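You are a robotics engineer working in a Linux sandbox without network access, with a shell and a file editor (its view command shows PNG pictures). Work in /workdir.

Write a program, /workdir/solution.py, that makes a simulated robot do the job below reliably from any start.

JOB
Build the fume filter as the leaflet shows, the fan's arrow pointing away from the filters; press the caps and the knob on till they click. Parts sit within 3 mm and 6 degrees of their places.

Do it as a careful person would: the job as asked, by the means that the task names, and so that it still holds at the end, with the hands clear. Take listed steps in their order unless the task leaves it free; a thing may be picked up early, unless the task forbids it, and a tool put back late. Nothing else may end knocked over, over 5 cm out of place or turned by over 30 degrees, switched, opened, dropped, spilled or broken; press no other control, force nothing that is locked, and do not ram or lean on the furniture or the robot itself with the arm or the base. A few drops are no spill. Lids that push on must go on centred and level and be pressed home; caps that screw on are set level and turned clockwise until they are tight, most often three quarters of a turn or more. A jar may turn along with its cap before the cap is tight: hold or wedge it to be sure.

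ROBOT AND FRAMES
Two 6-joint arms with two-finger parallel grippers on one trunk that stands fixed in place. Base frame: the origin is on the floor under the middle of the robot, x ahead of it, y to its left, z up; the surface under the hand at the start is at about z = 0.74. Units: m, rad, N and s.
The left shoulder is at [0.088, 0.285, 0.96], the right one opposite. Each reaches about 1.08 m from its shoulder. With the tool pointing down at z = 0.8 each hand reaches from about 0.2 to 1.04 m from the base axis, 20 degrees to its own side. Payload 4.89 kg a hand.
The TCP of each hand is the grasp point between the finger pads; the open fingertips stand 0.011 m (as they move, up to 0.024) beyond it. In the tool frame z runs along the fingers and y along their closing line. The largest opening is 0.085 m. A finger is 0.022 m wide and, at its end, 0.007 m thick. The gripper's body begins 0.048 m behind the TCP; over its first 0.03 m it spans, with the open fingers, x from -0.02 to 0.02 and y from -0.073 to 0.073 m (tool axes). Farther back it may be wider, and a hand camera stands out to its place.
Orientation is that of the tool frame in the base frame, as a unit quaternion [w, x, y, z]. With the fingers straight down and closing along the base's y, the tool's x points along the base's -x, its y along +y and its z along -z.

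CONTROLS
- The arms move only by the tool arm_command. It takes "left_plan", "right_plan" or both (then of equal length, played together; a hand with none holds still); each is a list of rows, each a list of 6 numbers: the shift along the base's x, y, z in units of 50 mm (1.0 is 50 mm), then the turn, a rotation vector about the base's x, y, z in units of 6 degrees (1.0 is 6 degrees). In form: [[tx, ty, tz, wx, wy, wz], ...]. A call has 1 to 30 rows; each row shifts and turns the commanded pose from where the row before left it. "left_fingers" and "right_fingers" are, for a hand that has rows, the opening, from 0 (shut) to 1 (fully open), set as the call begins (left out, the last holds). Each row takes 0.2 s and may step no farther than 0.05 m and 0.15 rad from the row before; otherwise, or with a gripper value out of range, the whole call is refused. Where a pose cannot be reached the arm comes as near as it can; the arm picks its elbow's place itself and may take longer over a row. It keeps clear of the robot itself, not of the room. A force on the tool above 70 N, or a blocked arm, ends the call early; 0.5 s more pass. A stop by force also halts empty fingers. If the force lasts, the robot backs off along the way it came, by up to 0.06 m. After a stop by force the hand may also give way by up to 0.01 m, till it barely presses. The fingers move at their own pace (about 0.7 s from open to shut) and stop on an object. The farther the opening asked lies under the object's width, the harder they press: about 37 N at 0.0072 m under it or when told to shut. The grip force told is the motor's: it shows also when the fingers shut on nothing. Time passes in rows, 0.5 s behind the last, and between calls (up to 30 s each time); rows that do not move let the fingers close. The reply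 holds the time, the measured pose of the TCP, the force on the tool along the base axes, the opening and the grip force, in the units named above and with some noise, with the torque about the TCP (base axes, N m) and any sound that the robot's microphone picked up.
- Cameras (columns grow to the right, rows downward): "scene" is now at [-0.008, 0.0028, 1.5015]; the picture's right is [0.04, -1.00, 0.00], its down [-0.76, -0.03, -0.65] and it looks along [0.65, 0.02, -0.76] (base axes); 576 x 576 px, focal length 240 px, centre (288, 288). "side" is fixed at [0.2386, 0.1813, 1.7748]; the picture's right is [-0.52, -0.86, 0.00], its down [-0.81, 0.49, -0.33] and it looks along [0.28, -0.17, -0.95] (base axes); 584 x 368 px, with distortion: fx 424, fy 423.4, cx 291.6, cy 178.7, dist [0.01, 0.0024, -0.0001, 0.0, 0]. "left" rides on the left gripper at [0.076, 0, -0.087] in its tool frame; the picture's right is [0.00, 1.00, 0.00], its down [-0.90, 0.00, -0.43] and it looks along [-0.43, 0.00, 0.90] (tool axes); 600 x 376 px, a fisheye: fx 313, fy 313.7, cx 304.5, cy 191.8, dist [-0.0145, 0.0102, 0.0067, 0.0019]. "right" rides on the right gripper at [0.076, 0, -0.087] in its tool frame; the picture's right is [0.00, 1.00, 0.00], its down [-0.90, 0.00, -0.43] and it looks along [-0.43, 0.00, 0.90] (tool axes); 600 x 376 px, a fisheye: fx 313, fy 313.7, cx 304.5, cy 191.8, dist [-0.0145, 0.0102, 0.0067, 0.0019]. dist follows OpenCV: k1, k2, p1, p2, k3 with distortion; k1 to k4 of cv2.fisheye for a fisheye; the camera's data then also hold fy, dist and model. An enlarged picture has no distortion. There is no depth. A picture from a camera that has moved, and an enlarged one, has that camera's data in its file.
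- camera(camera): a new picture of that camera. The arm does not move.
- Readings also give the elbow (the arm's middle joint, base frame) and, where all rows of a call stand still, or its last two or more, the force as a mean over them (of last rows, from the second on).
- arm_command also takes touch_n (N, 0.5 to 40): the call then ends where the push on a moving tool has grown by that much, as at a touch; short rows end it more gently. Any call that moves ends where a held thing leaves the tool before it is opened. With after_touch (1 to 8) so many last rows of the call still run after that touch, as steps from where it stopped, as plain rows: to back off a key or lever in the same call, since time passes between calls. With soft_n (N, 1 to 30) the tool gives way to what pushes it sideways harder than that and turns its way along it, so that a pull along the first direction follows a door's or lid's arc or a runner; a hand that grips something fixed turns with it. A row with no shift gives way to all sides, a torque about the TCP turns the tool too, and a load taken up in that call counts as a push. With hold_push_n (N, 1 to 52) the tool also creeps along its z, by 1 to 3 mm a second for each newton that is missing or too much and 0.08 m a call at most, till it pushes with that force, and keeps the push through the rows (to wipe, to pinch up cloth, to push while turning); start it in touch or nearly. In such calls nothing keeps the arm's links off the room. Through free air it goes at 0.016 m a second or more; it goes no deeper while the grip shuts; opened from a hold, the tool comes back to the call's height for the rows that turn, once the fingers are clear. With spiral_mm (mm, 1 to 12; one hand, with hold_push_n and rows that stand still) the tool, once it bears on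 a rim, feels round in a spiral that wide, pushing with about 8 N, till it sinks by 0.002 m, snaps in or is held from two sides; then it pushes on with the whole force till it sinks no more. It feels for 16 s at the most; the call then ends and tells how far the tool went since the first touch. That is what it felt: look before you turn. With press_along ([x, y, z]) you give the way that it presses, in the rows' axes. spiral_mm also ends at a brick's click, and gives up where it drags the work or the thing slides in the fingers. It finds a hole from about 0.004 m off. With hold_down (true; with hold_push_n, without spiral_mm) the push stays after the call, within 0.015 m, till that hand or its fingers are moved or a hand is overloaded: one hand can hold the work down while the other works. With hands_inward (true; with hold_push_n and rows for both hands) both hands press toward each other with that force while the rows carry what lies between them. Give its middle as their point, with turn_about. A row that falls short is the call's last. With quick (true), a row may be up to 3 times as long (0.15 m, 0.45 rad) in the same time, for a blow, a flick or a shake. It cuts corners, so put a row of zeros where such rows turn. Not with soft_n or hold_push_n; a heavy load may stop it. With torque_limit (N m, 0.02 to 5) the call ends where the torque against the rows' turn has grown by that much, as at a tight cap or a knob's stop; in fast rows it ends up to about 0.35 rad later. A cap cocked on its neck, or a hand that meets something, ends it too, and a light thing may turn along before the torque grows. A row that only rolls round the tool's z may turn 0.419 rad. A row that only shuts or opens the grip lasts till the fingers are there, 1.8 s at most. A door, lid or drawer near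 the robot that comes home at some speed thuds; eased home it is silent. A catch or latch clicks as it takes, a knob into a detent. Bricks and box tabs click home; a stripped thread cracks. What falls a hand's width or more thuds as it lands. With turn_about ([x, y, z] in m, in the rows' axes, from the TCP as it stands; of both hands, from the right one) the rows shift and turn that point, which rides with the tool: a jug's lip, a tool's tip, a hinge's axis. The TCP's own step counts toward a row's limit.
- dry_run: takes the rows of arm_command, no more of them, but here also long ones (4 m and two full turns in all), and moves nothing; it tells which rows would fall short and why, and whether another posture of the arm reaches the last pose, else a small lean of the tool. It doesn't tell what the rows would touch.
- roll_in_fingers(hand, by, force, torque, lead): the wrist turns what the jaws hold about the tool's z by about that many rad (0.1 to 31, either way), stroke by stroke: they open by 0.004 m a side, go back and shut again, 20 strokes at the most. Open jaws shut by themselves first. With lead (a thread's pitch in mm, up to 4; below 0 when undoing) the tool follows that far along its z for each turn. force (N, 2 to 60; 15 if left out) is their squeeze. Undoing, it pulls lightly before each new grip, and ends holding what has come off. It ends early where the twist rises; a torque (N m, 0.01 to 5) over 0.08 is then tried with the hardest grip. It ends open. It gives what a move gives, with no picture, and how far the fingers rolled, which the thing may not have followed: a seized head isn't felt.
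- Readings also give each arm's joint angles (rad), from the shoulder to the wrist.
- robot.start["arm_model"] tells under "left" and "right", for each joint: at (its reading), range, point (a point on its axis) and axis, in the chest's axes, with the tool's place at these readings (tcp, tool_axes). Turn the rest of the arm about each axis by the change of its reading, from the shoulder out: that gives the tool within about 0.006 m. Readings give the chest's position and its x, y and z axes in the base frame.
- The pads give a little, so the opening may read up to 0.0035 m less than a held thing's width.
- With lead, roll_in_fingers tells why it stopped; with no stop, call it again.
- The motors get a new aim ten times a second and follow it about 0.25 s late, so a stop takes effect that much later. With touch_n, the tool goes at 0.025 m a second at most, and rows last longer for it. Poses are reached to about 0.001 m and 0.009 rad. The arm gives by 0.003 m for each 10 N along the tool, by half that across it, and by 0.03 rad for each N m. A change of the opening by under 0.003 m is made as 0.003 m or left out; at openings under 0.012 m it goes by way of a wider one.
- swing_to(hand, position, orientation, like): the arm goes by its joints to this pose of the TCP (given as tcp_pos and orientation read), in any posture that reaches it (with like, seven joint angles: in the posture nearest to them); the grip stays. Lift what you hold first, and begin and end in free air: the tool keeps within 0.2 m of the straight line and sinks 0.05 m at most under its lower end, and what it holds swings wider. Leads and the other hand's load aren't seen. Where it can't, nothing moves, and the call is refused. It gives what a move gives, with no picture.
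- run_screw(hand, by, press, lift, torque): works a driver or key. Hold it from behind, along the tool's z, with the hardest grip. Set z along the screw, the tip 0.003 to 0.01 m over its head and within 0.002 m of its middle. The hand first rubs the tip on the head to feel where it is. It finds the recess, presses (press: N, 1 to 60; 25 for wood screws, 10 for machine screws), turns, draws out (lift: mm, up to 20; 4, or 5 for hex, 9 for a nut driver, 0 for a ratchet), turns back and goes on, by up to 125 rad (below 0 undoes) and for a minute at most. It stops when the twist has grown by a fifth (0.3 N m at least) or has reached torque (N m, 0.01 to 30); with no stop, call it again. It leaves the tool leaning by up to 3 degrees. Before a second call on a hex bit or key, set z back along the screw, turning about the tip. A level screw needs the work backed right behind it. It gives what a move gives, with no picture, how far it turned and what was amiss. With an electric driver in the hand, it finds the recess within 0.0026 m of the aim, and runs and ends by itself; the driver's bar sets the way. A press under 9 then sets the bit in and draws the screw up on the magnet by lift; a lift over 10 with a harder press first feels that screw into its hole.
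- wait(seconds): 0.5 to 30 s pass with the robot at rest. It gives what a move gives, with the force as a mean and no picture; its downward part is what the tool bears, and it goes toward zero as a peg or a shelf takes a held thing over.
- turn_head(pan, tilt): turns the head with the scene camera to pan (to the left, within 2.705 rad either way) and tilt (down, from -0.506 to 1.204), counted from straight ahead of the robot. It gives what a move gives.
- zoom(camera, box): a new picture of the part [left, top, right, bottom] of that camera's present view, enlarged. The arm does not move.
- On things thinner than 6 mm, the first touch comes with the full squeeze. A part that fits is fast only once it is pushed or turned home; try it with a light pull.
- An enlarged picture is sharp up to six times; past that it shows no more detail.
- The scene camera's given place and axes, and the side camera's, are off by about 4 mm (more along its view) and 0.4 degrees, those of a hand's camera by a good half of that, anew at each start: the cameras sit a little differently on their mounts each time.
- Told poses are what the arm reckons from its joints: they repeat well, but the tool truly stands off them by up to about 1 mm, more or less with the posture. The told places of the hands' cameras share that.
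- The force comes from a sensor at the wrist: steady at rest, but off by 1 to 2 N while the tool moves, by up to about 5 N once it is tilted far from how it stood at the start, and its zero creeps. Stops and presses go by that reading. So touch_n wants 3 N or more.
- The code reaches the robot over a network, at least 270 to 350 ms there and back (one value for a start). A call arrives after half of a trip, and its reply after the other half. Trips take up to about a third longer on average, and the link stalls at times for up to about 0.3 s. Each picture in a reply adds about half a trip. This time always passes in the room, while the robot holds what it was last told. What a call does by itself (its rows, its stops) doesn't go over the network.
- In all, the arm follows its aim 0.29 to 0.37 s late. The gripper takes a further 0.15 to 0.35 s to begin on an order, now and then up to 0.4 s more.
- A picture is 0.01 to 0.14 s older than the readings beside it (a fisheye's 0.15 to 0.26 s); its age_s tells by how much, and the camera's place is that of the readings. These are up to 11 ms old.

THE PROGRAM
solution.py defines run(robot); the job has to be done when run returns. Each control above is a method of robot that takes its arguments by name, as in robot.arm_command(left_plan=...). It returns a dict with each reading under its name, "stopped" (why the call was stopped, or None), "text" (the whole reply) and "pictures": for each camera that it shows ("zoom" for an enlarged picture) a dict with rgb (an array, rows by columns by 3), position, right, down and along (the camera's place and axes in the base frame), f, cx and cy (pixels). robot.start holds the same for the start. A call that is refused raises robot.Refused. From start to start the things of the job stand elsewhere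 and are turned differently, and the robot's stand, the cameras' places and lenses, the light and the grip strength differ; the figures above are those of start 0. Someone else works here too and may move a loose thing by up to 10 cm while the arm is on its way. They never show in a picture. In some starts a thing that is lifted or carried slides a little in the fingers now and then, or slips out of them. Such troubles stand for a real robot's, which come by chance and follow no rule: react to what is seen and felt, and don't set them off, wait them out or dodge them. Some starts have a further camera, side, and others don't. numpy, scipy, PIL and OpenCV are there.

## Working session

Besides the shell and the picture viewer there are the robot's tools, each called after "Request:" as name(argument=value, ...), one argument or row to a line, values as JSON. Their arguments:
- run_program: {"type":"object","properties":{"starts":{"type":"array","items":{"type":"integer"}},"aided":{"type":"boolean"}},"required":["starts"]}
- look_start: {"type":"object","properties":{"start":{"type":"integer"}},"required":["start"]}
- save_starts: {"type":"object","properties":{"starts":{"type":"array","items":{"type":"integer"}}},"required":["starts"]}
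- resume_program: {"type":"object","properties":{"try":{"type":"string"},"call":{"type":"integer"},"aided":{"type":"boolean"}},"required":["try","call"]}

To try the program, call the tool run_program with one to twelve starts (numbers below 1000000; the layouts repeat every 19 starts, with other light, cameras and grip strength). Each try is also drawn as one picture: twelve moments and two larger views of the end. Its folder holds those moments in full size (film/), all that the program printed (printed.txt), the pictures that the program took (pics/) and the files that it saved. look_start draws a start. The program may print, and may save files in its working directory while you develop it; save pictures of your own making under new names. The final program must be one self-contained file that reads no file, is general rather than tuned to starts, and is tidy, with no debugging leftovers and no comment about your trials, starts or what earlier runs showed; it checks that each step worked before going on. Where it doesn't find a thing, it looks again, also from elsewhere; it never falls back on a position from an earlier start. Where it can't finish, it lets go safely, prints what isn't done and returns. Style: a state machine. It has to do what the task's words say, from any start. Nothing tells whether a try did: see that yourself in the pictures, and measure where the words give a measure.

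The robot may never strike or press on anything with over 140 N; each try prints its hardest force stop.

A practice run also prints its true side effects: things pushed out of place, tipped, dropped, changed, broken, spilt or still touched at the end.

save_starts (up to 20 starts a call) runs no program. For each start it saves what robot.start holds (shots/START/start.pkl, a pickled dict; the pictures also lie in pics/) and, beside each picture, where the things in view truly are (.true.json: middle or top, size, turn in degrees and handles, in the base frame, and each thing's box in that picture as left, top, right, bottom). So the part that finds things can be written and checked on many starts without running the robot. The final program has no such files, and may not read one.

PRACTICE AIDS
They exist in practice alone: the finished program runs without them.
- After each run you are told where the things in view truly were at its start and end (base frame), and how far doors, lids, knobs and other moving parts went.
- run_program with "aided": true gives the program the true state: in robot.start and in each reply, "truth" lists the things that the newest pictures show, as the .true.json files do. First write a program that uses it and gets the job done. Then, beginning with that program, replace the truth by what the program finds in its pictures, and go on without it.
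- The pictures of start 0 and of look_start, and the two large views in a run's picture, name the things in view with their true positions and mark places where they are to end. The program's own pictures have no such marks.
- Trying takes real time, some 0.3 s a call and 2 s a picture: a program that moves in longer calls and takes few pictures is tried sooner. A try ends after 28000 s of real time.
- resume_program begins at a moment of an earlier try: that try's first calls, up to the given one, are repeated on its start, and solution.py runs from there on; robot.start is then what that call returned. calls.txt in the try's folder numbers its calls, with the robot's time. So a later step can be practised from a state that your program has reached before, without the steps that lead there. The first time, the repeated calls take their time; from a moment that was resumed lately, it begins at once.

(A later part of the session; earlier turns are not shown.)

View /workdir/pics/both.png

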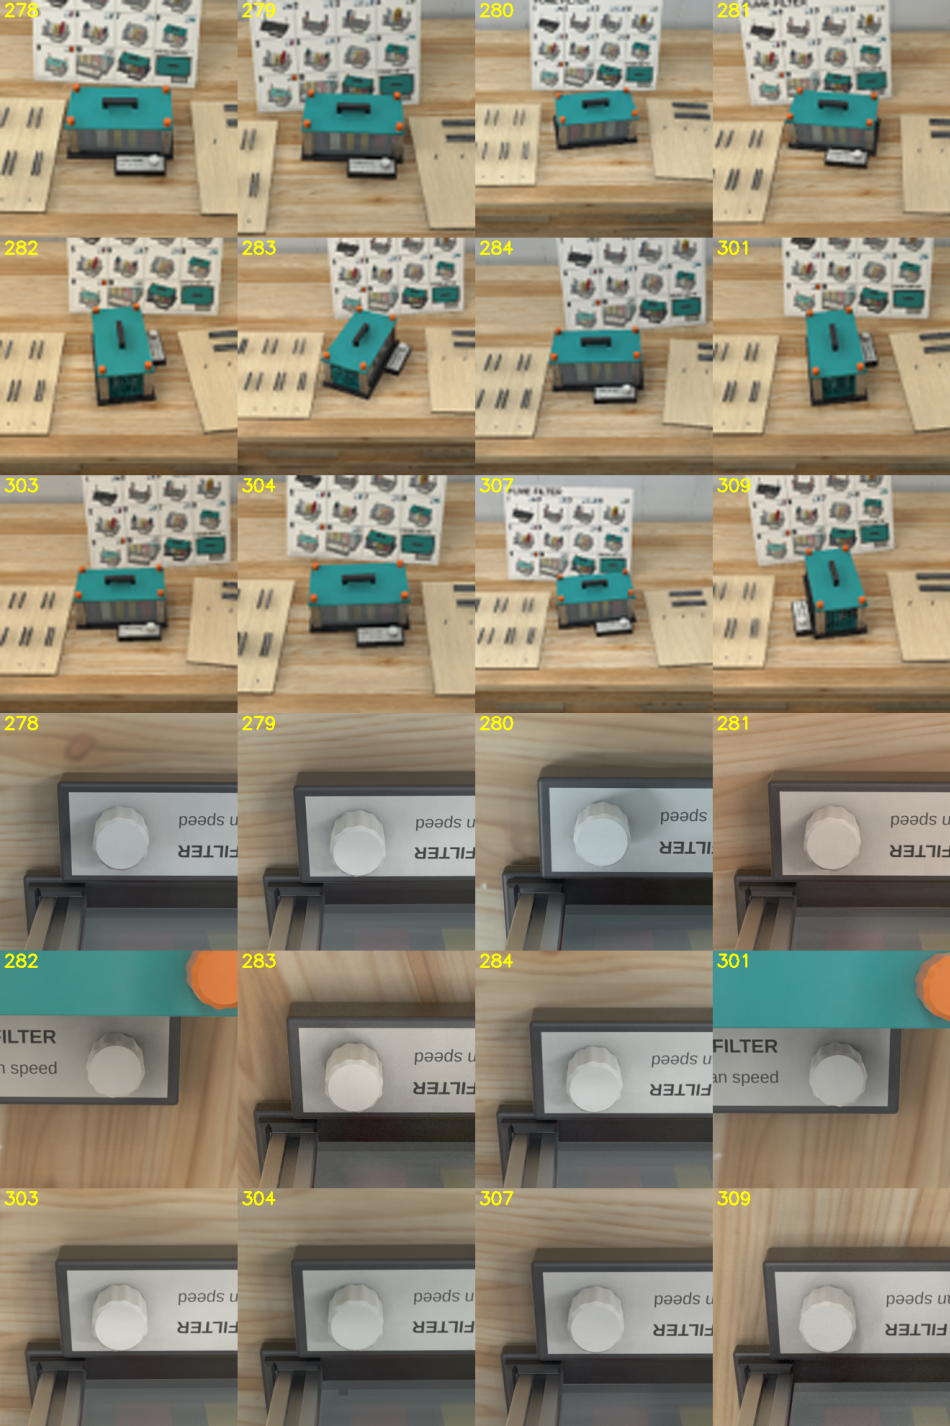

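View /workdir/pics/episodes.png

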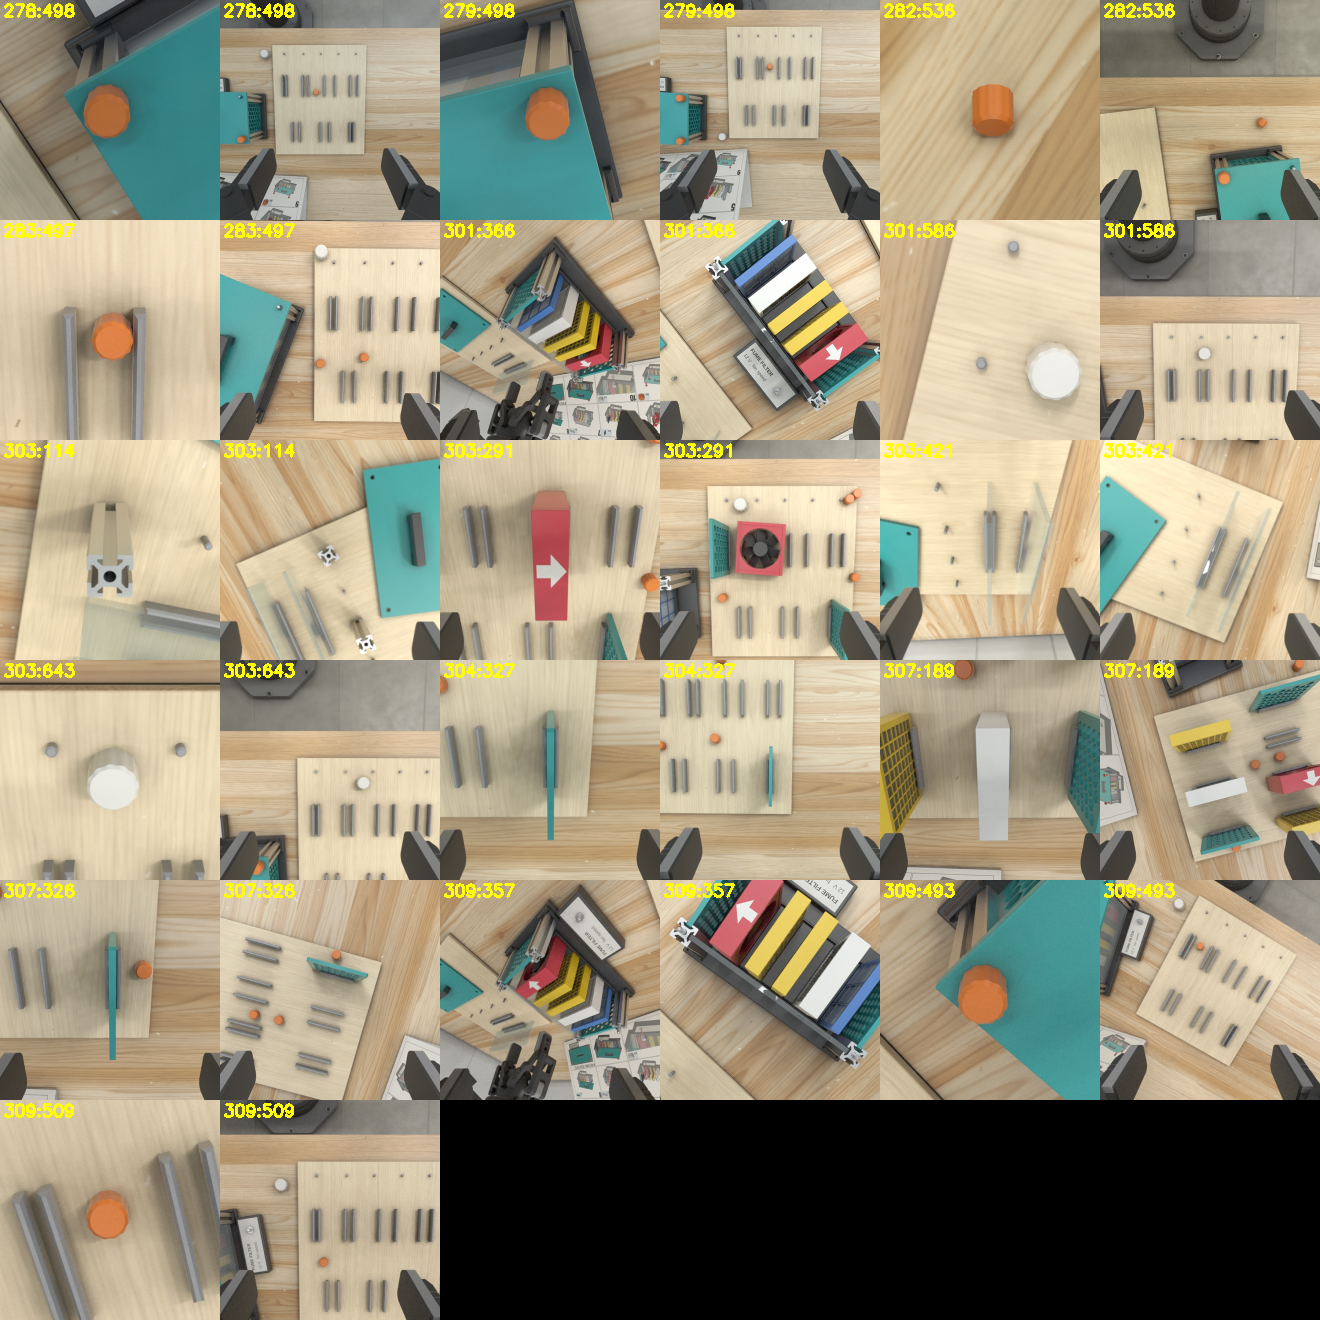

